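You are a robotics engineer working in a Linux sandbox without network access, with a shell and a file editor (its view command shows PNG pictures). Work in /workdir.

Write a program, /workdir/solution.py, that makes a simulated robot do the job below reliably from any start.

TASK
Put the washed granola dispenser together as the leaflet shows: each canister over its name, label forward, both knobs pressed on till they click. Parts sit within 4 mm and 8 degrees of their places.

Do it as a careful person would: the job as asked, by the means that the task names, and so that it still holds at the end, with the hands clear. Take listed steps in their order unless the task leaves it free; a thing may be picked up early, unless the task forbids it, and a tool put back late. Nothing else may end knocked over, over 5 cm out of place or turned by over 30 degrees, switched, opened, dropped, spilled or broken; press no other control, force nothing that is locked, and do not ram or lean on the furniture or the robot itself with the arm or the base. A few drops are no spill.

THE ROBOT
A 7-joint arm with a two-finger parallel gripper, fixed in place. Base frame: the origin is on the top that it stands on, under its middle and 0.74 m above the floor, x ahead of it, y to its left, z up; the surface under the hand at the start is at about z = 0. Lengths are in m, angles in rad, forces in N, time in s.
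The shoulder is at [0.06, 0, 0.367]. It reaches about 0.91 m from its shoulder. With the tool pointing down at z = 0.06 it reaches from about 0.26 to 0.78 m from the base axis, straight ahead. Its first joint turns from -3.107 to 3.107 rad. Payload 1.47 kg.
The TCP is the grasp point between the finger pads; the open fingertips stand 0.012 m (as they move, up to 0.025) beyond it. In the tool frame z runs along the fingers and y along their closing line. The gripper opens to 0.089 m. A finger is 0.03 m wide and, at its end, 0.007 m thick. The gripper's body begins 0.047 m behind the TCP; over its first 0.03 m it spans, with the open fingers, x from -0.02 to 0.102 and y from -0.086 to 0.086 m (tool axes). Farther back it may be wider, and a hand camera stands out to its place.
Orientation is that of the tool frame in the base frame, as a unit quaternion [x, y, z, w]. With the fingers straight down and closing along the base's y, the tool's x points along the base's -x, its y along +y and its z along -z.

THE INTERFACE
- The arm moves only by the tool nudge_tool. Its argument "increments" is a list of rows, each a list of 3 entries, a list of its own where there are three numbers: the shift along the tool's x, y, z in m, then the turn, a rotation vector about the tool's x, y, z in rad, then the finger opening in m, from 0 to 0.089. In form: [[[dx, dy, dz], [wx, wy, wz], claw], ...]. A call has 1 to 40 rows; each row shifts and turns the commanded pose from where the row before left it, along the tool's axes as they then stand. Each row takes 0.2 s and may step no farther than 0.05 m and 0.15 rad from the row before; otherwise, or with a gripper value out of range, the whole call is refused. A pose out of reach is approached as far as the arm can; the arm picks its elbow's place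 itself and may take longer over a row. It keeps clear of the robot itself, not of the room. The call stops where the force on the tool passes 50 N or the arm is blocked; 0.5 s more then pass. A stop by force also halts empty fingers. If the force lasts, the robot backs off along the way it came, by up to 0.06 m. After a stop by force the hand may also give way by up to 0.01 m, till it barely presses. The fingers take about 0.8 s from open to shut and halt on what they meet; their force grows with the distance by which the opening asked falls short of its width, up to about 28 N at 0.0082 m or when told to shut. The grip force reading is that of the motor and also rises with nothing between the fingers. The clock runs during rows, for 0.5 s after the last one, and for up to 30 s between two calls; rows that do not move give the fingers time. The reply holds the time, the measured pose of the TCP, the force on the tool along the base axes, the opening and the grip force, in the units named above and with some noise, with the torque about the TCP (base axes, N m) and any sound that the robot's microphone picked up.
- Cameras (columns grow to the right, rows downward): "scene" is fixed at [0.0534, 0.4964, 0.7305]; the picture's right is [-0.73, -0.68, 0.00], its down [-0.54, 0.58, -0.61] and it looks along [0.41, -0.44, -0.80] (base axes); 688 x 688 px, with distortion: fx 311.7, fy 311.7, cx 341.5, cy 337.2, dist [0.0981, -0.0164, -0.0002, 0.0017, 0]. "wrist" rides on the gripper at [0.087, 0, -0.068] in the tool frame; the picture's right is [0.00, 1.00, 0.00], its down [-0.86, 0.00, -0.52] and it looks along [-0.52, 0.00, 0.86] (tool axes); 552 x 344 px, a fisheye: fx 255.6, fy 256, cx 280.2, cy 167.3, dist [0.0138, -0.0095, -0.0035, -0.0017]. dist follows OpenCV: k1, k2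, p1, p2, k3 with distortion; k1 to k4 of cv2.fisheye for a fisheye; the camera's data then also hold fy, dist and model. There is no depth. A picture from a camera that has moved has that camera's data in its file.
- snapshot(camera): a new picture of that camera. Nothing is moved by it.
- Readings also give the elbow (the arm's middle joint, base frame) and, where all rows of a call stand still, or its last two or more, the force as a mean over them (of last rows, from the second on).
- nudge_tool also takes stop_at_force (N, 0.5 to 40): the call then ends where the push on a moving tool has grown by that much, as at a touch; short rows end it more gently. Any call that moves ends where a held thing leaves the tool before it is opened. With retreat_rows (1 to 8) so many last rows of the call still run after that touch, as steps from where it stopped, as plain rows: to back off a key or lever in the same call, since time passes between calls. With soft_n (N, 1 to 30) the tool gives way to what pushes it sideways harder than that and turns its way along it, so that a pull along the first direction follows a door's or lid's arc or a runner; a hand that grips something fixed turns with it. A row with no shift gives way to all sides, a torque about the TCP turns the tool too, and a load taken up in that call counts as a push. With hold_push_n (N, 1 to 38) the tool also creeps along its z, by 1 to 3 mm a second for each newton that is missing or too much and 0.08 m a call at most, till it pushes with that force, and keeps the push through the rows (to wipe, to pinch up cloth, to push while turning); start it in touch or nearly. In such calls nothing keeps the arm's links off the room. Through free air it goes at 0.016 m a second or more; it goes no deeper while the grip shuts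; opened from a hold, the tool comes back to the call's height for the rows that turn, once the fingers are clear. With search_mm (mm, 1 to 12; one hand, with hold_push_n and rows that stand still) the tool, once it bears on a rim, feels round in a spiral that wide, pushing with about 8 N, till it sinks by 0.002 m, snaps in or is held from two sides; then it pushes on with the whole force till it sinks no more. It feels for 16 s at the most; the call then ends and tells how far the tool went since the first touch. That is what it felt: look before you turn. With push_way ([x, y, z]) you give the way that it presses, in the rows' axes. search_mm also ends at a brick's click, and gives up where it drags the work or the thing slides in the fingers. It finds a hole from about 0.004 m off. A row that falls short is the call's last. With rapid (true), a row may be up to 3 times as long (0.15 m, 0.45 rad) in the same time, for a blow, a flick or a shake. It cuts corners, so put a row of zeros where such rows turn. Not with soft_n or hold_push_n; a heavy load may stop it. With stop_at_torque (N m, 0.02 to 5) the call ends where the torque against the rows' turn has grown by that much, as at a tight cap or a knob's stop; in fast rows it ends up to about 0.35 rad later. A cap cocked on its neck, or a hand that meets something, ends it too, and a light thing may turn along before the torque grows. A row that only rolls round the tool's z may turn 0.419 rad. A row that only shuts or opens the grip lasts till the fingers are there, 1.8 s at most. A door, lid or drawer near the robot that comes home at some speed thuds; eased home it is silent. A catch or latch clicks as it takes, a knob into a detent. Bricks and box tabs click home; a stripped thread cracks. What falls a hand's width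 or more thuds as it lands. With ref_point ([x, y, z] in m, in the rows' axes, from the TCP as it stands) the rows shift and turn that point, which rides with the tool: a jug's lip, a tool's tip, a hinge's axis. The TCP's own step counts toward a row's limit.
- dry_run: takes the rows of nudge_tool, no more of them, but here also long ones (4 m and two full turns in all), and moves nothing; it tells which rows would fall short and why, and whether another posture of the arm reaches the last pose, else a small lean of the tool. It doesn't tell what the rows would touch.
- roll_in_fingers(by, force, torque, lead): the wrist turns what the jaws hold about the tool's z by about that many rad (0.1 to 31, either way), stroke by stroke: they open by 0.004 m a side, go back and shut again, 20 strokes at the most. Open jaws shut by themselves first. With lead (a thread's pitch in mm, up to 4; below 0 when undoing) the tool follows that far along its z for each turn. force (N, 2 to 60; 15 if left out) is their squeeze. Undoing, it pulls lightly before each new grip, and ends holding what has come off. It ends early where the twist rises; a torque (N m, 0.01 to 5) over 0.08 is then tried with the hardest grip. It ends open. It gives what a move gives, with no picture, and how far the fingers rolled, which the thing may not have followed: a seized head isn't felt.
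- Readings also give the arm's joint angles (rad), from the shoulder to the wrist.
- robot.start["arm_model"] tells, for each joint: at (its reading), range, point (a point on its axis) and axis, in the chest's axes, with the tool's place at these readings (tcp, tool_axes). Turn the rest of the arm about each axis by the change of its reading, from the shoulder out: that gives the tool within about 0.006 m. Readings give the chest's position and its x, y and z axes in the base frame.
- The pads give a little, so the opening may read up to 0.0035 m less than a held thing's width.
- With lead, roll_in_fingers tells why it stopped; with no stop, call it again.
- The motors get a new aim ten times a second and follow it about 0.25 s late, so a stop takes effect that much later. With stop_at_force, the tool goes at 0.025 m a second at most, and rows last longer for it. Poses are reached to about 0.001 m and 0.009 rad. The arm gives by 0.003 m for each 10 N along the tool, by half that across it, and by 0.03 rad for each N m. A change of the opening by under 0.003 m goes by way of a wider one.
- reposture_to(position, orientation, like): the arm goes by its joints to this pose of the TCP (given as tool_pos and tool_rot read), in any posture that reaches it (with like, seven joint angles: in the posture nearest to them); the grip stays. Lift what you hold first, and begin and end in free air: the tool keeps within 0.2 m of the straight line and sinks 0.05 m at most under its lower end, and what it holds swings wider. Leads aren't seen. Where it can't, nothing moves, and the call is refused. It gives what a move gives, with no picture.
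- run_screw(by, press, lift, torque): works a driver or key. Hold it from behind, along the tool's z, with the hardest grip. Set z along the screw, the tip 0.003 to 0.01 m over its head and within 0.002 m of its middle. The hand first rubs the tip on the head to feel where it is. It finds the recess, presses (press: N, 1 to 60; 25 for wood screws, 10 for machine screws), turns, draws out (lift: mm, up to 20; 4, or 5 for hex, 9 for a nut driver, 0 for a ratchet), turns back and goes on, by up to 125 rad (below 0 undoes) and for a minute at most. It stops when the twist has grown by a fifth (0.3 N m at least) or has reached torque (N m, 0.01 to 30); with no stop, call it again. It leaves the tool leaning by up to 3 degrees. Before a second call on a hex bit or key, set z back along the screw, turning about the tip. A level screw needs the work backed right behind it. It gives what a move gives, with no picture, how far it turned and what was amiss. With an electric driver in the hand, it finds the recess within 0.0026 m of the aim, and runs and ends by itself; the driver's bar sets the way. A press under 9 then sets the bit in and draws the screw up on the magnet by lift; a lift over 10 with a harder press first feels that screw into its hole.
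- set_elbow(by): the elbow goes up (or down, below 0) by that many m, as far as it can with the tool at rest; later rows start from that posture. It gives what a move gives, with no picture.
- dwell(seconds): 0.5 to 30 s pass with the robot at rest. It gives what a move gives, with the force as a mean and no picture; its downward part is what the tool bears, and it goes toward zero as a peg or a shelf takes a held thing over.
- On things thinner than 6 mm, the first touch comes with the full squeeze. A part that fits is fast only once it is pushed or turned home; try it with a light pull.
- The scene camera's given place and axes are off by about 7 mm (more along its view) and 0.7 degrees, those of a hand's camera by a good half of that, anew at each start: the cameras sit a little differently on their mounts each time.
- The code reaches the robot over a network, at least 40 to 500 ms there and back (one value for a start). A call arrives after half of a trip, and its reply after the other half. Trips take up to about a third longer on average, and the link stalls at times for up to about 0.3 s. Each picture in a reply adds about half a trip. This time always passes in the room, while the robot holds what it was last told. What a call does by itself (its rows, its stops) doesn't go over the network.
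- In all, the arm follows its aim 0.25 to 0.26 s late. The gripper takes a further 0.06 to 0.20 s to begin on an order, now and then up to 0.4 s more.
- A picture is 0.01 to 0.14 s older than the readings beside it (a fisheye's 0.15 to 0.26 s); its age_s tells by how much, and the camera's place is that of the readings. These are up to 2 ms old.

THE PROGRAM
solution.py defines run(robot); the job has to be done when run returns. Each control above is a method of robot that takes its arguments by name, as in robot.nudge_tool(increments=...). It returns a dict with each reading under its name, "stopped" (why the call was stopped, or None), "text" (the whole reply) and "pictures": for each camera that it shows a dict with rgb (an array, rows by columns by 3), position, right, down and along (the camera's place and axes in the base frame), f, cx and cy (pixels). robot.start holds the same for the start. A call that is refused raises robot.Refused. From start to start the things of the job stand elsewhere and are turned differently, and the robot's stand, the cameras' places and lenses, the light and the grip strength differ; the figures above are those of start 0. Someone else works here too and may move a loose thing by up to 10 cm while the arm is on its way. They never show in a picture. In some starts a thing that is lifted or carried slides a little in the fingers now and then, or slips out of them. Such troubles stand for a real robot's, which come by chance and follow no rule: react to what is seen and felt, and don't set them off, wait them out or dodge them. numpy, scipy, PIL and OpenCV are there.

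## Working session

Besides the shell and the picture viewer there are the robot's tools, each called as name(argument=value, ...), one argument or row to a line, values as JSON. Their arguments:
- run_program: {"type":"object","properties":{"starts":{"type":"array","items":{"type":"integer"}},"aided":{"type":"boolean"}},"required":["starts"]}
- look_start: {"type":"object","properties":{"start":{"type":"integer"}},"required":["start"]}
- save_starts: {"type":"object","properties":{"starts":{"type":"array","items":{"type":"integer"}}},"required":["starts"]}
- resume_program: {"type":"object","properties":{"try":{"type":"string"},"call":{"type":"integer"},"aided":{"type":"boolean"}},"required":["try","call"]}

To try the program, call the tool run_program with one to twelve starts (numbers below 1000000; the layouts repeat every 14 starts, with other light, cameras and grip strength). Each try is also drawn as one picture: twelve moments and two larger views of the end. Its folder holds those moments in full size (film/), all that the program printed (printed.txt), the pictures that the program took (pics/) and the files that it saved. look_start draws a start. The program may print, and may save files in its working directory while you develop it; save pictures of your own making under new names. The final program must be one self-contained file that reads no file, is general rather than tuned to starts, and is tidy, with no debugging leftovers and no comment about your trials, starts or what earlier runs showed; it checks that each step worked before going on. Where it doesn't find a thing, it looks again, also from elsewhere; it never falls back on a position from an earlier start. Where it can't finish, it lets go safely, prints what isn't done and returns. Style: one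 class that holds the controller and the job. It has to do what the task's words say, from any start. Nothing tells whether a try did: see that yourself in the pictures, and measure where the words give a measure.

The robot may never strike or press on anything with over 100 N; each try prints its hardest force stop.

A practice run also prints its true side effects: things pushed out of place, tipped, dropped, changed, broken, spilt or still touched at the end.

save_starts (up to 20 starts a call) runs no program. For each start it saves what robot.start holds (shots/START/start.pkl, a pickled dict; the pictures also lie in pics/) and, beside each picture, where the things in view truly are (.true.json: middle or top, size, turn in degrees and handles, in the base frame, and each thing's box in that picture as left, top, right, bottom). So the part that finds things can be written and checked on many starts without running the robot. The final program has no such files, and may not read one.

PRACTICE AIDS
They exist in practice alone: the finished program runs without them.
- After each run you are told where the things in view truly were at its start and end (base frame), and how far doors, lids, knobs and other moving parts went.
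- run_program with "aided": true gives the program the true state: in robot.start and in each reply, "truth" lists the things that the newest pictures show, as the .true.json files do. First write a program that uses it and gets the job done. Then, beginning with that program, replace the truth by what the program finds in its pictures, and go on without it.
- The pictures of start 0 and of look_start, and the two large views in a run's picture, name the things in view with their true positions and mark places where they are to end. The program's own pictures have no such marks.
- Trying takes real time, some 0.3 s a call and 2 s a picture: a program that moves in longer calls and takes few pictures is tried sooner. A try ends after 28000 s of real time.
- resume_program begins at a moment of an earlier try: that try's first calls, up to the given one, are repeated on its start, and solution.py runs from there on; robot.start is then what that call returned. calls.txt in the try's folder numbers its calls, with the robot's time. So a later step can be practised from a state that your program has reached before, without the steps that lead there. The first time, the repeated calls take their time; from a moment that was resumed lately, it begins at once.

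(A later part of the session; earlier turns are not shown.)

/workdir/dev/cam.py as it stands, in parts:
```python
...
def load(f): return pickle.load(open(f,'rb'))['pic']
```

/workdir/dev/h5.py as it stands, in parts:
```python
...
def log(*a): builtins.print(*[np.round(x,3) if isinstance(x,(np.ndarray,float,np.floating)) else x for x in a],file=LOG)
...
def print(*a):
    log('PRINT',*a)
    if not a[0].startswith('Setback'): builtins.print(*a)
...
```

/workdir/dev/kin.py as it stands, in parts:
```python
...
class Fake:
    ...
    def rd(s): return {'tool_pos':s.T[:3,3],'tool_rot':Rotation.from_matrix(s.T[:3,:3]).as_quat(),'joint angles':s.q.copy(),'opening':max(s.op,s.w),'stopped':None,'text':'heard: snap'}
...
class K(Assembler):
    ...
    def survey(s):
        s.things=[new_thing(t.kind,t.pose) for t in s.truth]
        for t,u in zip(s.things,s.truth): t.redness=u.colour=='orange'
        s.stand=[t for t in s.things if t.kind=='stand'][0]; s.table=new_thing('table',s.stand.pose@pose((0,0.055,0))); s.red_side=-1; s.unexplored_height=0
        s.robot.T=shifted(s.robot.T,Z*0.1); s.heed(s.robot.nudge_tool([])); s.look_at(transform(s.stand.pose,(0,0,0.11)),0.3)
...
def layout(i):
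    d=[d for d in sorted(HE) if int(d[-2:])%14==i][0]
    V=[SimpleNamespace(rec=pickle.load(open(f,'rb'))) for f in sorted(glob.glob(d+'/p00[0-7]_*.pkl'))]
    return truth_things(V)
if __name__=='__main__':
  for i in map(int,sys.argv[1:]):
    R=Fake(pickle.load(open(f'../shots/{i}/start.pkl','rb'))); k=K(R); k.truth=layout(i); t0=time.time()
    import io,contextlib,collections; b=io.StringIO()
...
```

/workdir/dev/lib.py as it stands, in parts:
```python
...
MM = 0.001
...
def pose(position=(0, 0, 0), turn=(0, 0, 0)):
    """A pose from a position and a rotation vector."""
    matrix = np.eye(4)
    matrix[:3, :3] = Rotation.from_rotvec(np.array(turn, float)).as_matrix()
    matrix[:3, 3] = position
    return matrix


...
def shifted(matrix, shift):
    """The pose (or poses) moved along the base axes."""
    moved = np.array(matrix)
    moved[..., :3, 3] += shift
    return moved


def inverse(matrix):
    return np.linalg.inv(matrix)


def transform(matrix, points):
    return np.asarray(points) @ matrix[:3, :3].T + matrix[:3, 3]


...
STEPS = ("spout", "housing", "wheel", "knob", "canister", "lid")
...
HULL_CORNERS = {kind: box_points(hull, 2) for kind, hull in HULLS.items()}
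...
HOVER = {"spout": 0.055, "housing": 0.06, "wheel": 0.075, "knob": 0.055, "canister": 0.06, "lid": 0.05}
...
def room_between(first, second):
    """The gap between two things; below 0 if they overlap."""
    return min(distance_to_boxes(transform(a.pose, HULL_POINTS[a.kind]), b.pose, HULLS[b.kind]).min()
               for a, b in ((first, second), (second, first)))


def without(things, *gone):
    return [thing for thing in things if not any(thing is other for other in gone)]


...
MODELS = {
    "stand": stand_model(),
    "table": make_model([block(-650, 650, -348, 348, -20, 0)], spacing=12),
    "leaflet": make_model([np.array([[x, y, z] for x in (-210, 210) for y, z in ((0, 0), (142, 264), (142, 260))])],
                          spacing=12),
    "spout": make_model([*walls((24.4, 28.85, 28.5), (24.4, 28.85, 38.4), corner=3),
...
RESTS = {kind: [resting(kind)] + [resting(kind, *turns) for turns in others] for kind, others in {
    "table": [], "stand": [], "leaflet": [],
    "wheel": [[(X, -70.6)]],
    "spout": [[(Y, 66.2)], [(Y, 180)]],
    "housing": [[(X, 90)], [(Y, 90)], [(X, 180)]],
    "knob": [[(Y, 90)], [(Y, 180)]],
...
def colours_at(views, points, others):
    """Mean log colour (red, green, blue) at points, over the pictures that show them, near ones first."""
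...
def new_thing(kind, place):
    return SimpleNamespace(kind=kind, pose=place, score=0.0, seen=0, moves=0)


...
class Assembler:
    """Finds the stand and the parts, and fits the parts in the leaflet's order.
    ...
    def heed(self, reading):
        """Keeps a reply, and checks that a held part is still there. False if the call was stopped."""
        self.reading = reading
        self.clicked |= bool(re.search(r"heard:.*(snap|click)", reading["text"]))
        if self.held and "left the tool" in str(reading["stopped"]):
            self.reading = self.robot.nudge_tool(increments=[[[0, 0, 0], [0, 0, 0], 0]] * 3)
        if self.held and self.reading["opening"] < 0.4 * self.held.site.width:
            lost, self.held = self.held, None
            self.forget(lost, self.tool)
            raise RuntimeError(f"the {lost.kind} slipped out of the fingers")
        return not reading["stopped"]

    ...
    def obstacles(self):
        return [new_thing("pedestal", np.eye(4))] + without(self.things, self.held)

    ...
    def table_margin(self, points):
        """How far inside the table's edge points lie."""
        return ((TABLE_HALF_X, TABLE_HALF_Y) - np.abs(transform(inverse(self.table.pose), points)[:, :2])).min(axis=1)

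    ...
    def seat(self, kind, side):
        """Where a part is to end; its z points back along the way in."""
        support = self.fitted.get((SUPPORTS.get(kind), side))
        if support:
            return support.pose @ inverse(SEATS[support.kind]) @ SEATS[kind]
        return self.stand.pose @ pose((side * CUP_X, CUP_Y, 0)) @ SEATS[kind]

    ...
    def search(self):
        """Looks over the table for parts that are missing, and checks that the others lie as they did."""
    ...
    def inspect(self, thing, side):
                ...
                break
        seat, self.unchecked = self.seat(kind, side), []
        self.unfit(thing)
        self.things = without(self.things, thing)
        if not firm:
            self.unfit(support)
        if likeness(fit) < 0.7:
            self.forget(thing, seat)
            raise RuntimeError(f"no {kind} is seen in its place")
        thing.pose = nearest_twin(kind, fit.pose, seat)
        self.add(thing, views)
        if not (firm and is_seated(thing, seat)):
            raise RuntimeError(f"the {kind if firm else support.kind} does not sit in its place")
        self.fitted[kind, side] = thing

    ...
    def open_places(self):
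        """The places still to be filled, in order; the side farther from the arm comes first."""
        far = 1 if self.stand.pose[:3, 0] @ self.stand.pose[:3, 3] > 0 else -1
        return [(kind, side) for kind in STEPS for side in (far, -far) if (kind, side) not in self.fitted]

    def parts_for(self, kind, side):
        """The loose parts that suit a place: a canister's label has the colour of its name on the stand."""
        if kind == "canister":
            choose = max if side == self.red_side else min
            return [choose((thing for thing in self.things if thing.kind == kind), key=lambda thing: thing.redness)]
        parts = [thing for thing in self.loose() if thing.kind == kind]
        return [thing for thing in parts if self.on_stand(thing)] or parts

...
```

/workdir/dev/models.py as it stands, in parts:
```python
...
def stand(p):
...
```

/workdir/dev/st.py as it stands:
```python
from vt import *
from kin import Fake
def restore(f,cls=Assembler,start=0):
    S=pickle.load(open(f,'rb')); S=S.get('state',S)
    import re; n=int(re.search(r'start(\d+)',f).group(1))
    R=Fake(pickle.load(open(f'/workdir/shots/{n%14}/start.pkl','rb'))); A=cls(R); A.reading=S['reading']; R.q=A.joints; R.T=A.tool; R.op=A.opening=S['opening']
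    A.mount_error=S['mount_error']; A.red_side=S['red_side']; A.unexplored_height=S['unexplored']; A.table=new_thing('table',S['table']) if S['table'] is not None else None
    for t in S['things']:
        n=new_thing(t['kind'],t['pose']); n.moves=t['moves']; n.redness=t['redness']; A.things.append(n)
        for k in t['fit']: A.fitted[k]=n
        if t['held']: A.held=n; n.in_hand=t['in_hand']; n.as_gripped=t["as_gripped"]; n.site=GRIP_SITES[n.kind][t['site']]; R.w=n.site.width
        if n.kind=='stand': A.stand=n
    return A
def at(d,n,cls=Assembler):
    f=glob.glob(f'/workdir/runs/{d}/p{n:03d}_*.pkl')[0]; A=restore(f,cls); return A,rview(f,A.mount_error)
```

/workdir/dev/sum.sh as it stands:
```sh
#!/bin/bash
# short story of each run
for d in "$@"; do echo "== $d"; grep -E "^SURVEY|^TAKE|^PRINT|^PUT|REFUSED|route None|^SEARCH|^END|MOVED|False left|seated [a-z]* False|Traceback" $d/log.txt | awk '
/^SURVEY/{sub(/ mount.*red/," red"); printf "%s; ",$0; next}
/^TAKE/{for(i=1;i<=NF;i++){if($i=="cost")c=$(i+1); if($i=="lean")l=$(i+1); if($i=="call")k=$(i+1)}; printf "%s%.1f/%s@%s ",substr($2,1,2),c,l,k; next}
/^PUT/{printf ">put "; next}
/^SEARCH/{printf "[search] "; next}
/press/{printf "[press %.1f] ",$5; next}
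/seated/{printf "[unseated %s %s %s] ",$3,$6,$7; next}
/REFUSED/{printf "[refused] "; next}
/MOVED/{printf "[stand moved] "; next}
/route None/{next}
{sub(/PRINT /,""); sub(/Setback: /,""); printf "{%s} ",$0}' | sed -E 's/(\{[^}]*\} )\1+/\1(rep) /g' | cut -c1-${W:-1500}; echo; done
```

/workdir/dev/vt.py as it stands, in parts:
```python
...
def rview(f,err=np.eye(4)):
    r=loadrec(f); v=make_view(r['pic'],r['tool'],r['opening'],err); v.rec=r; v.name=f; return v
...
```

```bash
cd /workdir; W=2000 bash dev/sum.sh runs/021_* | sed 's/SURVEY.*missing//' | sed 's/slipped out of the fingers/slipped/g; s/is seen in its place/seen/g'
```

```text
== runs/021_start48
 []; sp0.8/0@52 sp1.0/7@101 ho0.5/7@135 ho4.4/15@170 >put ho0.5/7@205 wh1.0/7@239 wh1.3/7@277 {CHAOS wheel 0.75 0.25} {the wheel slipped.} [search] {the wheel is out of reach.} [search] {the wheel is out of reach.} [search] {the wheel is out of reach.} [search] [unseated wheel 3.54 0.334] [unseated wheel 2.36 0.649] {no wheel seen.} [search] [unseated wheel 2.481 1.025] [unseated wheel 2.577 0.662] {no wheel seen.} [search] [unseated wheel 4.478 0.231] [unseated wheel 2.264 1.645] {no wheel seen.} [search] kn2.4/48@673 {CHAOS knob 0.7 0.15} {the knob slipped.} [search] kn2.1/48@718 {CHAOS knob 1.13 0.16} {the knob slipped.} [search] ca5.3/7@762 >put ca6.1/0@790 >put {the knob is out of reach.} [search] kn2.4/60@842 >put kn1.8/15@873 {the knob is out of reach.} [search] {the knob is out of reach.} [search] {the knob is out of reach.} [search] [unseated knob 24.161 2.093] [unseated knob 3.721 0.121] {no knob seen.} [search] [unseated knob 24.28 2.032] [unseated knob 2.347 0.049] {no knob seen.} [search] [unseated knob 24.169 2.403] [unseated knob 1.854 0.048] {no knob seen.} [search] [unseated knob 24.669 2.133] [unseated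 knob 2.964 0.133] {no knob seen.} [search] [unseated knob 2.401 0.172] [unseated knob 2.678 0.311] {no knob seen.} [search] [unseated knob 16.42 1.858] [unseated knob 1.916 0.092] {no knob seen.} [search] [unseated knob 24.692 2.376] {Traceback (most recent call last):} {END t 3190.6 cpu 1780.788 pics 365 calls 1501} 

== runs/021_start49
 []; sp0.9/0@48 sp3.1/24@82 {CHAOS spout -0.22 0.07} {the spout slipped.} [search] sp5.7/42@126 ho0.4/0@169 {CHAOS housing 0.82 0.26} {the housing slipped.} [search] ho0.4/0@218 ho2.7/9@252 {the housing is not where it was.} [search] ho3.0/12@293 {the housing is not where it was.} [search] ho2.3/75@334 wh1.0/7@371 {CHAOS wheel 0.51 0.23} {the wheel slipped.} [search] wh1.7/19@414 {CHAOS wheel 0.99 0.24} {the wheel slipped.} [search] [unseated wheel 5.102 59.993] [unseated wheel 7.997 58.785] {the wheel does not sit in its place.} wh1.9/42@507 wh1.8/19@543 kn1.8/55@589 {CHAOS knob 0.75 0.16} {the knob slipped.} [search] [unseated knob 29.725 5.754] [unseated knob 2.289 0.131] {no knob seen.} [search] kn3.6/32@698 {the knob is out of reach.} [search] [unseated knob 2.807 0.138] [unseated knob 4.381 0.109] {no knob seen.} [search] [unseated knob 2.315 0.04] [unseated knob 3.764 0.038] {no knob seen.} [search] {the knob is out of reach.} [search] [unseated knob 1.99 0.084] [unseated knob 3.964 0.062] {no knob seen.} [search] {the knob is out of reach.} [search] [unseated knob 1.939 0.178] [unseated knob 1.809 0.019] {no knob seen.} [search] {the knob is out of reach.} [search] [unseated knob 2.935 0.093] [unseated knob 1.662 0.049] {no knob seen.} [search] [unseated knob 2.755 0.138] [unseated knob 2.206 0.128] {no knob seen.} [search] [unseated knob 1.73 0.122] [unseated knob 3.269 0.023] {no knob seen.} [search] {Traceback (most recent call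 last):} {END t 3417.4 cpu 1591.138 pics 367 calls 1501} 

== runs/021_start50
 []; sp0.9/0@50 sp1.4/15@90 ho0.4/0@125 ho3.6/40@160 wh1.1/7@195 {CHAOS wheel -0.15 0.12} {the wheel slipped.} [search] wh1.1/7@239 {CHAOS wheel 0.23 0.19} {the wheel slipped.} [search] wh2.1/17@281 wh4.6/37@324 kn1.7/56@365 {CHAOS knob -0.18 0.08} {the knob slipped.} [search] kn1.8/48@409 {CHAOS knob 1.12 0.16} {the knob slipped.} [search] kn3.2/15@456 [refused] kn2.6/59@494 >put [refused] kn2.2/15@527 {Traceback (most recent call last):} {END t 1102.5 cpu 271.98 pics 108 calls 563} 

== runs/021_start51
 []; sp0.8/0@50 sp1.0/7@84 ho0.5/0@119 ho1.0/15@155 wh1.0/7@189 {the wheel slipped.} [search] [unseated wheel 3.792 0.995] [unseated wheel 3.628 0.885] {no wheel seen.} [search] [unseated wheel 1.504 0.199] [unseated wheel 1.098 2.066] {no wheel seen.} [search] [unseated wheel 2.386 1.186] [unseated wheel 3.011 1.749] {no wheel seen.} [search] [unseated wheel 3.825 0.676] [unseated wheel 1.453 1.697] {no wheel seen.} [search] [unseated wheel 3.531 0.185] [unseated wheel 1.831 0.458] {no wheel seen.} [search] [unseated wheel 3.578 0.454] [unseated wheel 1.28 0.51] {no wheel seen.} [search] [unseated wheel 3.576 0.493] [unseated wheel 1.074 0.347] {no wheel seen.} [search] [unseated wheel 4.048 0.696] [unseated wheel 1.681 0.065] {no wheel seen.} [search] [unseated wheel 2.479 1.095] [unseated wheel 1.488 1.332] {no wheel seen.} [search] [unseated wheel 3.83 1.064] [unseated wheel 2.041 0.594] {no wheel seen.} [search] [unseated wheel 3.66 1.188] [unseated wheel 2.606 0.735] {no wheel seen.} {Not done: left wheel, right wheel, left knob, right knob, left canister, right canister, left lid, right lid.} {END t 2553.8 cpu 1996.739 pics 262 calls 1000} 

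== runs/021_start52
 []; sp0.8/0@48 {CHAOS spout -0.04 0.11} {the spout slipped.} [search] sp0.8/0@90 sp1.0/7@124 ho0.5/7@158 ho1.5/0@192 wh1.0/7@226 {CHAOS wheel 0.56 0.31} {the wheel slipped.} [search] wh1.7/19@270 {CHAOS wheel -0.22 0.08} {the wheel slipped.} [search] wh1.7/19@313 wh2.0/11@351 kn1.7/56@400 {CHAOS knob 0.88 0.14} {the knob slipped.} [search] kn1.5/11@444 {the knob is not where it was.} kn1.6/14@449 {CHAOS knob 0.19 0.14} {the knob slipped.} [search] [unseated knob 2.531 0.059] [unseated knob 2.349 0.054] {no knob seen.} [search] kn2.4/23@576 {the knob is not where it was.} [search] kn2.5/40@668 [refused] {the knob is out of reach.} [search] [unseated knob 26.119 1.502] [unseated knob 2.602 0.212] {no knob seen.} [search] [unseated knob 2.95 0.113] [unseated knob 2.581 0.063] {no knob seen.} [search] [unseated knob 2.627 0.119] [unseated knob 3.422 0.152] {no knob seen.} [search] [unseated knob 2.989 0.111] [unseated knob 3.359 0.151] {no knob seen.} [search] [unseated housing 5.927 4.886] [unseated knob 4.554 0.141] [unseated knob 0.985 0.094] {no knob seen.} [search] [unseated knob 2.301 0.169] [unseated knob 2.994 0.183] {no knob seen.} [search] [unseated knob 2.912 0.131] [unseated knob 3.085 0.21] {no knob seen.} [search] [unseated knob 2.353 0.103] [unseated knob 2.49 0.27] {no knob seen.} [search] [unseated knob 27.369 3.755] [unseated knob 2.535 0.07] {no knob seen.} [search] [unseated knob 2.247 0.016] [unseated knob 2.509 0.115] {no knob seen.} [search] {Traceback (most recent call last):} {END t 3620.0 cpu 1708.543 pics 375 calls 1501} 

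== runs/021_start53
 []; sp1.0/7@53 sp1.0/7@91 ho1.3/0@127 {CHAOS housing 0.36 0.24} {the housing slipped.} [search] ho4.5/24@169 ho5.7/66@209 {the housing is not where it was.} {the housing is out of reach.} [search] ho3.0/30@246 >put ho12.4/2@275 wh1.1/7@317 {CHAOS wheel -0.04 0.12} {the wheel slipped.} [search] wh1.4/7@360 {CHAOS wheel -0.15 0.13} {the wheel slipped.} [search] wh1.2/28@404 wh2.9/34@440 kn2.2/47@476 {CHAOS knob 0.41 0.15} {the knob slipped.} [search] kn1.9/56@519 {CHAOS knob 0.9 0.16} {the knob slipped.} [search] kn3.4/24@562 kn4.1/60@599 >put [refused] kn2.3/15@634 {Traceback (most recent call last):} {END t 1180.5 cpu 325.63 pics 124 calls 668} 
```

```bash
cd /workdir/dev && cat > s3.py <<'E'
from st import *
import re
KIND={'black spout':'spout','wheel housing':'housing','paddle wheel':'wheel','ribbed knob':'knob','granola canister':'canister','muesli canister':'canister','canister lid':'lid'}
for d in sorted(sum([glob.glob('../runs/'+a) for a in sys.argv[1:]],[])):
    try: L=open(d+'/log.txt').read().split('\n'); C={int(l.split()[0]):l for l in open(d+'/calls2.txt')}
    except: continue
    P=None
    for i,l in enumerate(L):
        if l.startswith('TAKE'): kind=l.split()[1]; chaos=False; c0=int(re.search(r'call (\d+)',l).group(1))
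        if 'CHAOS' in l: chaos=True
        if 'slipped out' in l and kind in('wheel','knob'):
            n=int(L[i+1].split()[1]) if L[i+1].startswith('ADV') else None
            if n is None: continue
            S=pickle.load(open(f'{d}/s{n:04d}.pkl','rb')); p=np.array(S['reading']['tool_pos'])
            if P is None: P=[(r['call'],r['truth']) for r in (pickle.load(open(f,'rb')) for f in sorted(glob.glob(d+'/p[0-9]*.pkl')))]
            known=[t['pose'][:3,3] for t in S['things'] if t['kind']==kind]
            T=[t for c,tr in P if n<c<n+90 for t in tr if KIND.get(t['name'])==kind and all(np.linalg.norm(np.array(t['centre'])-k)>0.03 for k in known)]
            tab=inverse(S['table']); a=transform(tab,p)
            b=T and transform(tab,T[0]['centre'])
            print(d[8:],kind,'chaos' if chaos else 'REAL ',C[n].split()[4][:22],'at',np.round(a,2),'->',np.round(b,3) if T else None,'dist %.2f tilt %s'%(np.linalg.norm((b-a)[:2]),T[0]['tilt']) if T else '')
E
python s3.py '01[6-9]*' '02*'
```

```text
016_start20 knob REAL  heed/travel/insert/adv at [ 0.07 -0.18  0.16] -> None 
016_start25 wheel REAL  travel/insert/advance/ at [-0.07 -0.11  0.25] -> [ 0.   -0.09  0.03] dist 0.08 tilt 90
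016_start32 knob REAL  move/leave_by/take/tak at [ 0.02 -0.21  0.1 ] -> [ 0.02 -0.2   0.01] dist 0.01 tilt 0
017_start20 wheel REAL  move/leave_by/take/tak at [ 0.04 -0.3   0.14] -> [-0.16  0.03 -0.72] dist 0.38 tilt 90
017_start32 knob REAL  move/leave_by/take/tak at [ 0.01 -0.21  0.14] -> [ 0.01 -0.28  0.02] dist 0.06 tilt 88
019_start30 wheel chaos grip/insert/advance/ad at [ 0.18 -0.32  0.14] -> [ 0.23 -0.22  0.02] dist 0.11 tilt 90
020_start43 wheel REAL  travel/insert/insert/a at [ 0.14 -0.19  0.29] -> [-0.01 -0.18  0.02] dist 0.14 tilt 90
020_start45 wheel REAL  heed/travel/insert/ins at [-0.02 -0.18  0.31] -> [-0.09 -0.15  0.02] dist 0.08 tilt 90
021_start48 wheel chaos grip/insert/advance/ad at [-0.05 -0.17  0.25] -> [-0.16 -0.05  0.02] dist 0.16 tilt 90
021_start48 knob chaos grip/insert/advance/ad at [-0.05 -0.28  0.15] -> [ 0.32 -0.29  0.01] dist 0.36 tilt 0
021_start48 knob chaos grip/insert/advance/ad at [ 0.07 -0.18  0.16] -> [ 0.26 -0.28  0.01] dist 0.21 tilt 180
021_start49 wheel chaos grip/insert/advance/ad at [-0.14 -0.25  0.23] -> [-0.15 -0.22  0.02] dist 0.03 tilt 90
021_start49 wheel chaos grip/insert/advance/ad at [-0.07 -0.11  0.24] -> [-0.07 -0.07  0.17] dist 0.04 tilt 32
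021_start49 knob chaos grip/insert/advance/ad at [-0.12 -0.17  0.16] -> [ 0.28 -0.93 -0.73] dist 0.86 tilt 180
021_start50 wheel chaos grip/insert/advance/ad at [ 0.19 -0.31  0.12] -> [ 0.22 -0.29  0.02] dist 0.03 tilt 90
021_start50 wheel chaos grip/insert/advance/ad at [ 0.22 -0.24  0.19] -> [ 0.17 -0.15  0.02] dist 0.10 tilt 90
021_start50 knob chaos grip/insert/advance/ad at [ 0.32 -0.23  0.08] -> [ 0.33 -0.22  0.01] dist 0.02 tilt 0
021_start50 knob chaos grip/insert/advance/ad at [ 0.07 -0.18  0.16] -> [-0.01 -0.17  0.01] dist 0.08 tilt 180
021_start51 wheel REAL  travel/insert/advance/ at [ 0.17 -0.15  0.3 ] -> [ 0.8  -1.12 -0.72] dist 1.16 tilt 90
021_start52 wheel chaos grip/insert/advance/ad at [ 0.25 -0.15  0.31] -> [ 0.17 -0.16  0.02] dist 0.09 tilt 90
021_start52 wheel chaos grip/insert/advance/ad at [-0.24 -0.26  0.08] -> [-0.23 -0.25  0.02] dist 0.01 tilt 90
021_start52 knob chaos grip/insert/advance/ad at [ 0.1  -0.21  0.14] -> [ 0.18 -0.24  0.02] dist 0.08 tilt 88
021_start52 knob chaos grip/insert/advance/ad at [ 0.15 -0.23  0.14] -> [ 0.07 -0.39 -0.72] dist 0.18 tilt 88
021_start53 wheel chaos grip/insert/advance/ad at [ 0.19 -0.3   0.12] -> [ 0.16 -0.3   0.02] dist 0.03 tilt 90
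021_start53 wheel chaos grip/insert/advance/ad at [ 0.13 -0.31  0.13] -> [ 0.13 -0.26  0.02] dist 0.05 tilt 90
021_start53 knob chaos grip/insert/advance/ad at [ 0.05 -0.25  0.15] -> [ 0.14 -0.16  0.01] dist 0.12 tilt 0
021_start53 knob chaos grip/insert/advance/ad at [ 0.08 -0.18  0.16] -> [ 0.01 -0.1   0.02] dist 0.11 tilt 180
```

```bash
cd /workdir && awk '/CHAOS wheel 0.75/{p=1} p' runs/021_start48/log.txt | grep -v "^   \(stand\|leaflet\|lid\|canister\|spout\|housing\) \[" | grep -v STOP | head -120 | cut -c1-190
```

```text
PRINT CHAOS wheel 0.75 0.25
PRINT Setback: the wheel slipped out of the fingers.
ADV 298
SEARCH ['wheel'] [array([0.4121, 0.1457, 0.    ])]
  searched cpu 10.406 missing []
   knob [ 0.32  -0.133  0.   ] like 1.336 307 err [-0.4 -0.1 -0.5] yaw 4.1 tilt 0/0 0
   knob [0.567 0.595 0.   ] like 1.316 538 err [ 0.3  0.3 -0.5] yaw -0.9 tilt 0/0 0
   wheel [0.424 0.313 0.15 ] like 1.116 643 err [-0.9  0.5  0.2] yaw 0.2 tilt 14/90 0
   wheel [0.246 0.163 0.019] like 1.032 744 err [-0.6 -0.1 -0.6] yaw -1.1 tilt 0/90 0
PRINT Setback: the wheel is out of reach.
ADV 321
SEARCH ['wheel'] [array([0.24608925, 0.1626313 , 0.        ])]
   p069_check_find check wheel [0.246 0.163 0.02 ] 1.049 794 True err [-0.6  0.2 -0.3] yaw -0.8 tilt 1/90 [(1.05, 430), (1.0, 430), (1.05, 1220), (1.01, 1232)] 
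  searched cpu 28.612 missing []
   knob [ 0.319 -0.133  0.   ] like 1.336 288 err [-0.6 -0.2 -0.5] yaw 4.2 tilt 0/0 0
   knob [0.567 0.595 0.   ] like 1.299 448 err [ 0.4  0.3 -0.5] yaw -1.0 tilt 0/0 0
   wheel [0.424 0.313 0.15 ] like 1.116 643 err [-0.9  0.5  0.2] yaw 0.2 tilt 14/90 0
   wheel [0.246 0.163 0.02 ] like 1.049 794 err [-0.6  0.2 -0.3] yaw -0.8 tilt 1/90 0
PRINT Setback: the wheel is out of reach.
ADV 353
SEARCH ['wheel'] [array([0.24608264, 0.16291346, 0.        ])]
   p078_check_find check wheel [0.246 0.163 0.019] 1.053 905 True err [-0.5  0.2 -0.7] yaw -0.5 tilt 1/90 [(1.03, 430), (0.99, 430), (1.05, 1335), (1.01, 1348)] 
  searched cpu 28.292 missing []
   knob [ 0.319 -0.133  0.   ] like 1.333 260 err [-0.5  0.1 -0.5] yaw 4.1 tilt 0/0 0
   knob [0.567 0.595 0.   ] like 1.321 446 err [ 0.3  0.3 -0.5] yaw -1.3 tilt 0/0 0
   wheel [0.424 0.313 0.15 ] like 1.116 643 err [-0.9  0.5  0.2] yaw 0.2 tilt 14/90 0
   wheel [0.246 0.163 0.019] like 1.053 905 err [-0.5  0.2 -0.7] yaw -0.5 tilt 1/90 0
PRINT Setback: the wheel is out of reach.
ADV 385
SEARCH ['wheel'] [array([0.24613336, 0.16291175, 0.        ])]
  searched cpu 93.959 missing ['wheel']
   knob [ 0.32  -0.133  0.   ] like 1.352 596 err [-0.3  0.  -0.5] yaw 4.0 tilt 0/0 0
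   knob [0.567 0.595 0.   ] like 1.301 896 err [ 0.2  0.  -0.5] yaw -1.6 tilt 0/0 0
   wheel [0.424 0.313 0.15 ] like 1.116 643 err [-0.9  0.5  0.2] yaw 0.2 tilt 14/90 0
   p096_inspect seated housing True misfit 0.848 0.147 err [-0.4  0.3 -0.3] yaw -0.1 tilt 0/0 like 1.186 2
   p096_inspect seated wheel False misfit 3.54 0.334 err [-146.     1.6    0. ] yaw 0.2 tilt 25/90 like 0.796 2
   p098_inspect seated housing True misfit 0.791 0.209 err [-0.5  0.4 -0.1] yaw -0.2 tilt 0/0 like 1.219 4
   p098_inspect seated wheel False misfit 2.36 0.649 err [-140.4    1.4    0.2] yaw -0.8 tilt 12/90 like 0.634 4
PRINT Setback: no wheel is seen in its place.
ADV 454
SEARCH ['wheel'] [array([0.32325321, 0.21203513, 0.        ])]
  searched cpu 89.957 missing ['wheel']
   knob [ 0.32  -0.133  0.   ] like 1.336 482 err [-0.4 -0.1 -0.5] yaw 3.6 tilt 0/0 0
   knob [0.567 0.595 0.   ] like 1.258 757 err [ 0.1  0.1 -0.5] yaw -1.7 tilt 0/0 0
   wheel [0.424 0.313 0.15 ] like 1.116 643 err [-0.9  0.5  0.2] yaw 0.2 tilt 14/90 0
   p116_inspect seated housing True misfit 0.92 0.424 err [-0.4  0.3 -0.2] yaw -0.3 tilt 0/0 like 1.18 2
   p116_inspect seated wheel False misfit 2.481 1.025 err [-144.1   -0.6   -0.3] yaw 0.6 tilt 15/90 like 0.649 2
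   p118_inspect seated housing True misfit 0.947 0.364 err [-0.3  0.3  0. ] yaw -0.3 tilt 0/0 like 1.229 4
   p118_inspect seated wheel False misfit 2.577 0.662 err [-144.    -0.7   -0.7] yaw 0.3 tilt 17/90 like 0.603 4
PRINT Setback: no wheel is seen in its place.
ADV 529
SEARCH ['wheel'] [array([0.32341528, 0.21215937, 0.        ])]
  searched cpu 106.251 missing ['wheel']
   knob [ 0.319 -0.133  0.   ] like 1.326 315 err [-0.6  0.  -0.5] yaw 3.5 tilt 0/0 0
   knob [0.567 0.595 0.   ] like 1.29 822 err [ 0.2  0.1 -0.5] yaw -1.9 tilt 0/0 0
   wheel [0.424 0.313 0.15 ] like 1.116 643 err [-0.9  0.5  0.2] yaw 0.2 tilt 14/90 0
   p136_inspect seated housing True misfit 0.958 0.505 err [-0.3  0.2 -0.1] yaw -0.3 tilt 0/0 like 1.193 2
   p136_inspect seated wheel False misfit 4.478 0.231 err [-138.4   -0.8    0.2] yaw -0.2 tilt 9/90 like 0.737 2
   p138_inspect seated housing True misfit 0.83 0.414 err [-0.5  0.3 -0. ] yaw -0.3 tilt 0/0 like 1.229 4
   p138_inspect seated wheel False misfit 2.264 1.645 err [-142.9   -1.1    0.1] yaw 1.3 tilt 8/90 like 0.605 4
PRINT Setback: no wheel is seen in its place.
ADV 605
SEARCH ['wheel'] [array([0.32333372, 0.212014  , 0.        ])]
  searched cpu 70.773 missing ['wheel']
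   knob [ 0.32  -0.133  0.   ] like 1.351 622 err [-0.4 -0.1 -0.5] yaw 3.7 tilt 0/0 0
   knob [0.567 0.595 0.   ] like 1.233 810 err [ 0.1  0.1 -0.5] yaw -2.0 tilt 0/0 0
   wheel [0.424 0.313 0.15 ] like 1.116 643 err [-0.9  0.5  0.2] yaw 0.2 tilt 14/90 0
   p156_inspect seated housing True misfit 0.841 0.153 err [-0.5  0.4 -0.3] yaw -0.1 tilt 0/0 like 1.185 2
   p156_inspect seated wheel True misfit 2.892 0.177 err [-140.5   -0.5    0.2] yaw -0.3 tilt 12/90 like 0.819 2
ADV 673
TAKE knob [ 0.32  -0.133  0.   ] cost 2.376 lean 48 t 1427.0 call 673 cpu 913
   p157_follow_part follow knob 0.133 err [-0.4  0.  -0.5] yaw -2.3 tilt 0/0 like [(1.19, 72), (0.72, 72), (0.55, 48), (0.14, 60)] 
   p158_follow_part follow knob 0.045 err [-0.3 -0.  -0.5] yaw 4.0 tilt 0/0 like [(1.06, 72), (0.66, 72), (0.41, 48), (0.07, 35)] 
   gripped 0.034
PRINT CHAOS knob 0.7 0.15
PRINT Setback: the knob slipped out of the fingers.
ADV 694
SEARCH ['knob'] [array([0.4998, 0.0705, 0.    ])]
  searched cpu 7.301 missing []
   knob [0.567 0.595 0.   ] like 1.329 266 err [ 0.1  0.3 -0.5] yaw -2.1 tilt 0/0 0
   wheel [0.424 0.313 0.15 ] like 1.116 643 err [-0.9  0.5  0.2] yaw 0.2 tilt 14/90 0
   wheel [0.326 0.212 0.15 ] like 0.0 0 err [-98.9 -99.7   0.2] yaw -0.3 tilt 12/90 0
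   knob [0.759 0.323 0.   ] like 1.349 358 err [-0.6  0.4 -0.5] yaw 5.2 tilt 0/0 0
TAKE knob [0.759 0.323 0.   ] cost 2.051 lean 48 t 1516.0 call 718 cpu 923
   p166_follow_part follow knob 0.362 err [-0.8  0.1 -0.5] yaw 5.3 tilt 0/0 like [(1.19, 72), (0.82, 72), (0.56, 48), (0.16, 71)] 
   p167_follow_part follow knob 0.112 err [-0.9  0.  -0.5] yaw -0.8 tilt 0/0 like [(1.05, 72), (0.53, 72), (0.41, 48), (0.0, 41)] 
   gripped 0.034
PRINT CHAOS knob 1.13 0.16
PRINT Setback: the knob slipped out of the fingers.
ADV 739
SEARCH ['knob'] [array([0.5114, 0.2264, 0.    ])]
  searched cpu 7.291 missing []
   knob [0.567 0.595 0.   ] like 1.267 283 err [ 0.3  0.3 -0.5] yaw -2.1 tilt 0/0 0
   wheel [0.424 0.313 0.15 ] like 1.116 643 err [-0.9  0.5  0.2] yaw 0.2 tilt 14/90 0
   wheel [0.326 0.212 0.15 ] like 0.0 0 err [-98.9 -99.7   0.2] yaw -0.3 tilt 12/90 0
   knob [0.713 0.291 0.022] like 1.12 346 err [-0.   0.2  0.1] yaw -3.0 tilt 180/180 0
TAKE canister [0.507 0.489 0.   ] cost 5.305 lean 7 t 1581.8 call 762 cpu 946
   p175_follow_part follow canister 0.654 err [-0.7 -0.5 -0.5] yaw -0.4 tilt 0/0 like [(1.24, 522), (0.61, 522), (0.57, 522), (0.56, 522)] 
   p176_follow_part follow canister 0.205 err [-0.6 -0.6 -0.5] yaw -0.2 tilt 0/0 like [(1.17, 472), (0.66, 472), (0.54, 472), (0.53, 472)] 
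   gripped 0.002
PUT canister
   p177_put_down hand 1 steady 1.11 err [-0.8 -0.7 -0.4] slid 1.12 err [-0.5 -0.  -0.1] shift [0.5 1.4 0.7] turn 0.2
   p178_follow_part follow canister 0.549 err [-0.7 -0.6 -0.5] yaw -0.4 tilt 0/0 like [(1.26, 469), (0.6, 521), (0.56, 521), (0.53, 521)] 
ADV 790
TAKE canister [0.557 0.46  0.   ] cost 6.077 lean 0 t 1642.3 call 790 cpu 966
   p179_follow_part follow canister 0.427 err [-1.1 -0.4 -0.5] yaw -0.2 tilt 0/0 like [(1.21, 526), (0.59, 524), (0.57, 524), (0.53, 524)] 
   p180_follow_part follow canister 0.35 err [-0.8 -0.6 -0.5] yaw 0.0 tilt 0/0 like [(1.12, 479), (0.57, 479), (0.52, 479), (0.5, 479)] 
   gripped 0.003
PUT canister
   p181_put_down hand 1 steady 1.09 err [-0.  -0.2  0.3] slid 1.09 err [-0.5  0.5  0.1] shift [-1.1  1.3 -0.3] turn 0.1
   p182_follow_part follow canister 0.777 err [-0.   0.1 -0.5] yaw -0.7 tilt 0/0 like [(1.26, 523), (0.62, 523), (0.59, 523), (0.56, 523)] 
ADV 818
PRINT Setback: the knob is out of reach.
ADV 818
SEARCH ['knob'] [array([0.56727599, 0.59533142, 0.        ])]
  searched cpu 7.297 missing []
   wheel [0.424 0.313 0.15 ] like 1.116 643 err [-0.9  0.5  0.2] yaw 0.2 tilt 14/90 0
   wheel [0.326 0.212 0.15 ] like 0.0 0 err [-98.9 -99.7   0.2] yaw -0.3 tilt 12/90 0
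   knob [0.713 0.291 0.022] like 1.288 350 err [ 0.1 -0.4  0.1] yaw -3.0 tilt 180/180 0
   knob [0.567 0.595 0.   ] like 1.235 515 err [ 0.4  0.1 -0.5] yaw -0.7 tilt 0/0 0
```

```bash
cd /workdir/dev && cat > mc.py <<'E'
"""planning-only Monte Carlo of dropped parts: mc.py kind n seed layouts..."""
from kin import *
import copy,io,contextlib
class M(K):
    gone=None
    def forget(s,t,p): raise RuntimeError('reach '+t.kind)
    def advance(s): return Assembler.advance(s)
def stages(i):
    f=f'mc_{i}.pkl'
    if os.path.exists(f): return pickle.load(open(f,'rb'))
    R=Fake(pickle.load(open(f'../shots/{i}/start.pkl','rb'))); k=M(R); k.truth=layout(i); k.survey(); out=[]; last=None
    while k.open_places():
        if k.open_places()[0]!=last and not k.held and not k.unchecked:
            last=k.open_places()[0]; out.append((last,dump(k)))
        try: k.advance()
        except RuntimeError as e: print(e)
    pickle.dump(out,open(f,'wb')); return out
def dump(k): return dict(things=[(t.kind,t.pose,t.moves,getattr(t,'redness',0),[p for p,v in k.fitted.items() if v is t]) for t in k.things],q=k.joints,T=k.tool,table=k.table.pose)
def load(i,S):
    R=Fake(pickle.load(open(f'../shots/{i}/start.pkl','rb'))); k=M(R); R.q=S['q']; R.T=S['T']; k.reading=R.rd(); k.red_side=-1; k.unexplored_height=0; k.table=new_thing('table',S['table'])
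    for kind,P,m,r,fit in S['things']:
        t=new_thing(kind,P); t.moves=m; t.redness=r; k.things.append(t)
        for p in fit: k.fitted[p]=t
        if kind=='stand': k.stand=t
    return k
ODDS=dict(wheel=[1,0],knob=[.4,.3,.3],spout=[.3,.5,.2],housing=[.4,.25,.25,.1],canister=[.3,.15,.15,.15,.15,.1],lid=[.7,.15,.05,.1])
SCAT=dict(wheel=.07,knob=.13,spout=.05,housing=.05,canister=.06,lid=.03)
def sample(kind,i,seed):
    rng=np.random.default_rng([i,seed,STEPS.index(kind)]); c=[s for s in stages(i) if s[0][0]==kind]; place,S=c[rng.integers(len(c))]; k=load(i,S)
    t=k.parts_for(*place); t=t[rng.integers(len(t))]; k.things=without(k.things,t)
    goal=transform(k.seat(*place),Z*HOVER[kind]); r=rng.choice(len(ODDS[kind]),p=ODDS[kind])
    while True:
        u=rng.random(); p=(t.pose[:3,3]*(1-u)+goal*u+rng.normal(size=3)*SCAT[kind])*(1,1,0)
        n=new_thing(kind,shifted(pose(turn=Z*rng.uniform(0,6.3))@RESTS[kind][r],p)); n.redness=t.redness
        loc=transform(inverse(k.stand.pose),p)
        if abs(loc[0])<0.135 and abs(loc[1])<0.063: n.pose=shifted(n.pose,Z*0.0135)
        if k.table_margin(transform(n.pose,HULL_CORNERS[kind])).min()>0 and all(room_between(n,o)>-0.002 for o in k.obstacles()): break
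    k.things.append(n); return k,n,r,loc
def trial(kind,i,seed):
    k,n,r,loc=sample(kind,i,seed); P=n.pose; t0=time.time(); err=''; bad=0
    for _ in range(14):
        if not any(a==kind for a,_ in k.open_places()): break
        try: k.advance()
        except RuntimeError as e:
            err+='{%s}'%e; bad+=1
            if 'reach' in str(e) or bad>3: break
    ok=not any(a==kind for a,_ in k.open_places())
    return ok,'%s L%d s%d rest%d loc %s r %.2f %s %s %.0fs'%(kind,i,seed,r,np.round(loc[:2],2),np.linalg.norm(P[:2,3]),k.out,err,time.time()-t0)
if __name__=='__main__':
    kind=sys.argv[1]; res=[]
    for i in map(int,sys.argv[4:]) if sys.argv[4:] else range(14):
        for seed in range(int(sys.argv[2]),int(sys.argv[3])):
            ok,txt=trial(kind,i,seed); res.append(ok)
            if not ok or '{' in txt: print('ok  ' if ok else 'FAIL',txt,flush=True)
    print(kind,sum(res),'of',len(res))
E
(python -c "
from mc import *
for i in range(0,7): stages(i)" & python -c "
from mc import *
for i in range(7,14): stages(i)"; wait); (timeout 500 python mc.py wheel 0 6 > m1.txt 2>&1 & timeout 400 python mc.py knob 0 4 > m2.txt 2>&1; wait); cut -c1-220 m1.txt m2.txt
```

```text
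there is no clear way
Traceback (most recent call last):
  File "/workdir/dev/mc.py", line 53, in <module>
    ok,txt=trial(kind,i,seed); res.append(ok)
           ~~~~~^^^^^^^^^^^^^
  File "/workdir/dev/mc.py", line 40, in trial
    k,n,r,loc=sample(kind,i,seed); P=n.pose; t0=time.time(); err=''; bad=0
              ~~~~~~^^^^^^^^^^^^^
  File "/workdir/dev/mc.py", line 37, in sample
    if k.table_margin(transform(n.pose,HULL_CORNERS[kind])).min()>0 and all(room_between(n,o)>-0.002 for o in k.obstacles()): break
                                                                        ~~~^^^^^^^^^^^^^^^^^^^^^^^^^^^^^^^^^^^^^^^^^^^^^^^^^
  File "/workdir/dev/mc.py", line 37, in <genexpr>
    if k.table_margin(transform(n.pose,HULL_CORNERS[kind])).min()>0 and all(room_between(n,o)>-0.002 for o in k.obstacles()): break
                                                                            ~~~~~~~~~~~~^^^^^
  File "/workdir/dev/lib.py", line 225, in room_between
    return min(distance_to_boxes(transform(a.pose, HULL_POINTS[a.kind]), b.pose, HULLS[b.kind]).min()
  File "/workdir/dev/lib.py", line 225, in <genexpr>
    return min(distance_to_boxes(transform(a.pose, HULL_POINTS[a.kind]), b.pose, HULLS[b.kind]).min()
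                                                   ~~~~~~~~~~~^^^^^^^^
KeyError: 'pedestal'
Traceback (most recent call last):
  File "/workdir/dev/mc.py", line 53, in <module>
    ok,txt=trial(kind,i,seed); res.append(ok)
           ~~~~~^^^^^^^^^^^^^
  File "/workdir/dev/mc.py", line 40, in trial
    k,n,r,loc=sample(kind,i,seed); P=n.pose; t0=time.time(); err=''; bad=0
              ~~~~~~^^^^^^^^^^^^^
  File "/workdir/dev/mc.py", line 37, in sample
    if k.table_margin(transform(n.pose,HULL_CORNERS[kind])).min()>0 and all(room_between(n,o)>-0.002 for o in k.obstacles()): break
                                                                        ~~~^^^^^^^^^^^^^^^^^^^^^^^^^^^^^^^^^^^^^^^^^^^^^^^^^
  File "/workdir/dev/mc.py", line 37, in <genexpr>
    if k.table_margin(transform(n.pose,HULL_CORNERS[kind])).min()>0 and all(room_between(n,o)>-0.002 for o in k.obstacles()): break
                                                                            ~~~~~~~~~~~~^^^^^
  File "/workdir/dev/lib.py", line 225, in room_between
    return min(distance_to_boxes(transform(a.pose, HULL_POINTS[a.kind]), b.pose, HULLS[b.kind]).min()
  File "/workdir/dev/lib.py", line 225, in <genexpr>
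    return min(distance_to_boxes(transform(a.pose, HULL_POINTS[a.kind]), b.pose, HULLS[b.kind]).min()
                                                   ~~~~~~~~~~~^^^^^^^^
KeyError: 'pedestal'
```

```bash
cd /workdir/dev && sed -i 's/all(room_between(n,o)>-0.002 for o in k.obstacles())/all(room_between(n,o)>-0.002 for o in k.things) and distance_to_boxes(transform(n.pose,HULL_POINTS[kind]),np.eye(4),PEDESTAL).min()>0/' mc.py; (timeout 560 python mc.py wheel 0 6 > m1.txt 2>&1 & timeout 560 python mc.py knob 0 5 > m2.txt 2>&1; wait); cut -c1-220 m1.txt m2.txt
```

```text
FAIL wheel L0 s1 rest0 loc [0.09 0.01] r 0.48  {reach wheel} 1s
FAIL wheel L4 s4 rest0 loc [-0.06 -0.04] r 0.38  {reach wheel} 1s
FAIL wheel L8 s0 rest0 loc [-0.24 -0.12] r 0.17  {reach wheel} 0s
FAIL wheel L9 s3 rest0 loc [-0.01  0.  ] r 0.46  wh1.0/7 {reach wheel} 1s
FAIL wheel L9 s4 rest0 loc [-0.17 -0.  ] r 0.30  wh1.0/7 {reach wheel} 2s
FAIL wheel L9 s5 rest0 loc [-0.02 -0.03] r 0.45  wh1.0/7 {reach wheel} 1s
FAIL wheel L11 s0 rest0 loc [-0.04 -0.05] r 0.38  wh1.0/8 {reach wheel} 1s
FAIL wheel L11 s3 rest0 loc [-0.17 -0.05] r 0.26  {reach wheel} 1s
FAIL wheel L11 s5 rest0 loc [-0.01 -0.04] r 0.41  {reach wheel} 1s
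FAIL wheel L13 s4 rest0 loc [-0.09 -0.01] r 0.41  caC1.8/7>put {reach wheel} 11s
wheel 74 of 84
FAIL knob L0 s0 rest1 loc [ 0.38 -0.23] r 0.19  {reach knob} 0s
FAIL knob L1 s1 rest2 loc [-0.36 -0.  ] r 0.12  {reach knob} 2s
FAIL knob L5 s0 rest0 loc [-0.02  0.  ] r 0.46  {reach knob} 2s
FAIL knob L6 s1 rest1 loc [ 0.09 -0.04] r 0.56  kn2.4/47 {reach knob} 5s
FAIL knob L6 s2 rest0 loc [-0.05  0.01] r 0.41  {reach knob} 2s
FAIL knob L12 s3 rest1 loc [-0.13  0.  ] r 0.31  {reach knob} 1s
knob 64 of 70
```

```bash
cd /workdir/dev && cat > x6.py <<'E'
from st import *
import re
for d in sorted(sum([glob.glob('../runs/'+a) for a in sys.argv[1:]],[])):
    out=[]
    for l in open(d+'/log.txt'):
        m=re.match(r'\s+p(\d+)_inspect seated wheel (\w+) .*err \[\s*(\S+).* like (\S+) (\d)',l)
        if m and m.group(5)=='2':
            n=int(m.group(1)); f=glob.glob(f'{d}/p{n:03d}_*')[0]; A=restore(f); V=[rview(glob.glob(f'{d}/p{k:03d}_*')[0],A.mount_error) for k in (n-1,n)]
            side=A.open_places()[0][1] if A.open_places()[0][0]=='wheel' else None
            if side is None: continue
            t=new_thing('wheel',A.seat('wheel',side)); others=[o for o in A.things if not(o.kind=='wheel' and np.linalg.norm(o.pose[:3,3]-t.pose[:3,3])<0.03)]
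            r,g,b=colours_at(V,transform(t.pose,MODELS['wheel'].colour[1]*MM),others)
            out.append('%s%.2f(%.2f)'%('E' if abs(float(m.group(3)))>50 else '',r-g,float(m.group(4))))
    print(d[8:],*out)
E
python x6.py '01[79]*' '02*'
```

```text
017_start18 0.94(1.00) 1.09(1.03)
017_start20 E0.08(0.69) E0.08(0.70) E0.19(0.80) E0.10(0.65) E0.08(0.68) E0.00(0.66)
017_start23 1.06(0.95) 0.99(0.95)
017_start24 1.09(0.97) 1.07(1.03)
017_start25 1.03(0.96) 1.03(1.03)
017_start32 1.26(1.07) 1.30(0.96)
019_start30 1.00(0.97) 1.01(0.99)
019_start33 1.02(0.88) 1.03(0.86)
019_start34 1.07(1.08) 1.13(1.09)
019_start37 1.26(1.03) 1.10(0.93)
019_start39 1.10(0.96) 1.18(0.99)
019_start41 1.10(1.06) 1.15(1.05)
020_start42 1.10(0.92) 1.06(0.88)
020_start43 1.18(1.02) 1.14(1.00)
020_start44 1.07(0.99) 1.23(0.91)
020_start45 1.04(0.98) 1.03(1.03)
020_start46 1.13(1.03) 1.14(0.98)
020_start47 0.92(1.01) 1.10(1.01)
021_start48 1.21(1.04) E-0.01(0.80) E-0.06(0.65) E-0.03(0.74) E0.04(0.82)
021_start49 0.68(0.79) 1.03(0.91) 1.09(0.98)
021_start50 1.03(0.98) 1.09(0.92)
021_start51 E0.11(0.72) E0.00(0.61) E0.05(0.67) E0.20(0.79) E0.12(0.72) E0.20(0.78) E0.24(0.74) E0.08(0.64) E0.22(0.79) E0.13(0.72) E0.00(0.70)
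021_start52 1.18(1.03) 1.17(0.97)
021_start53 1.15(1.02) 1.19(0.99)
```

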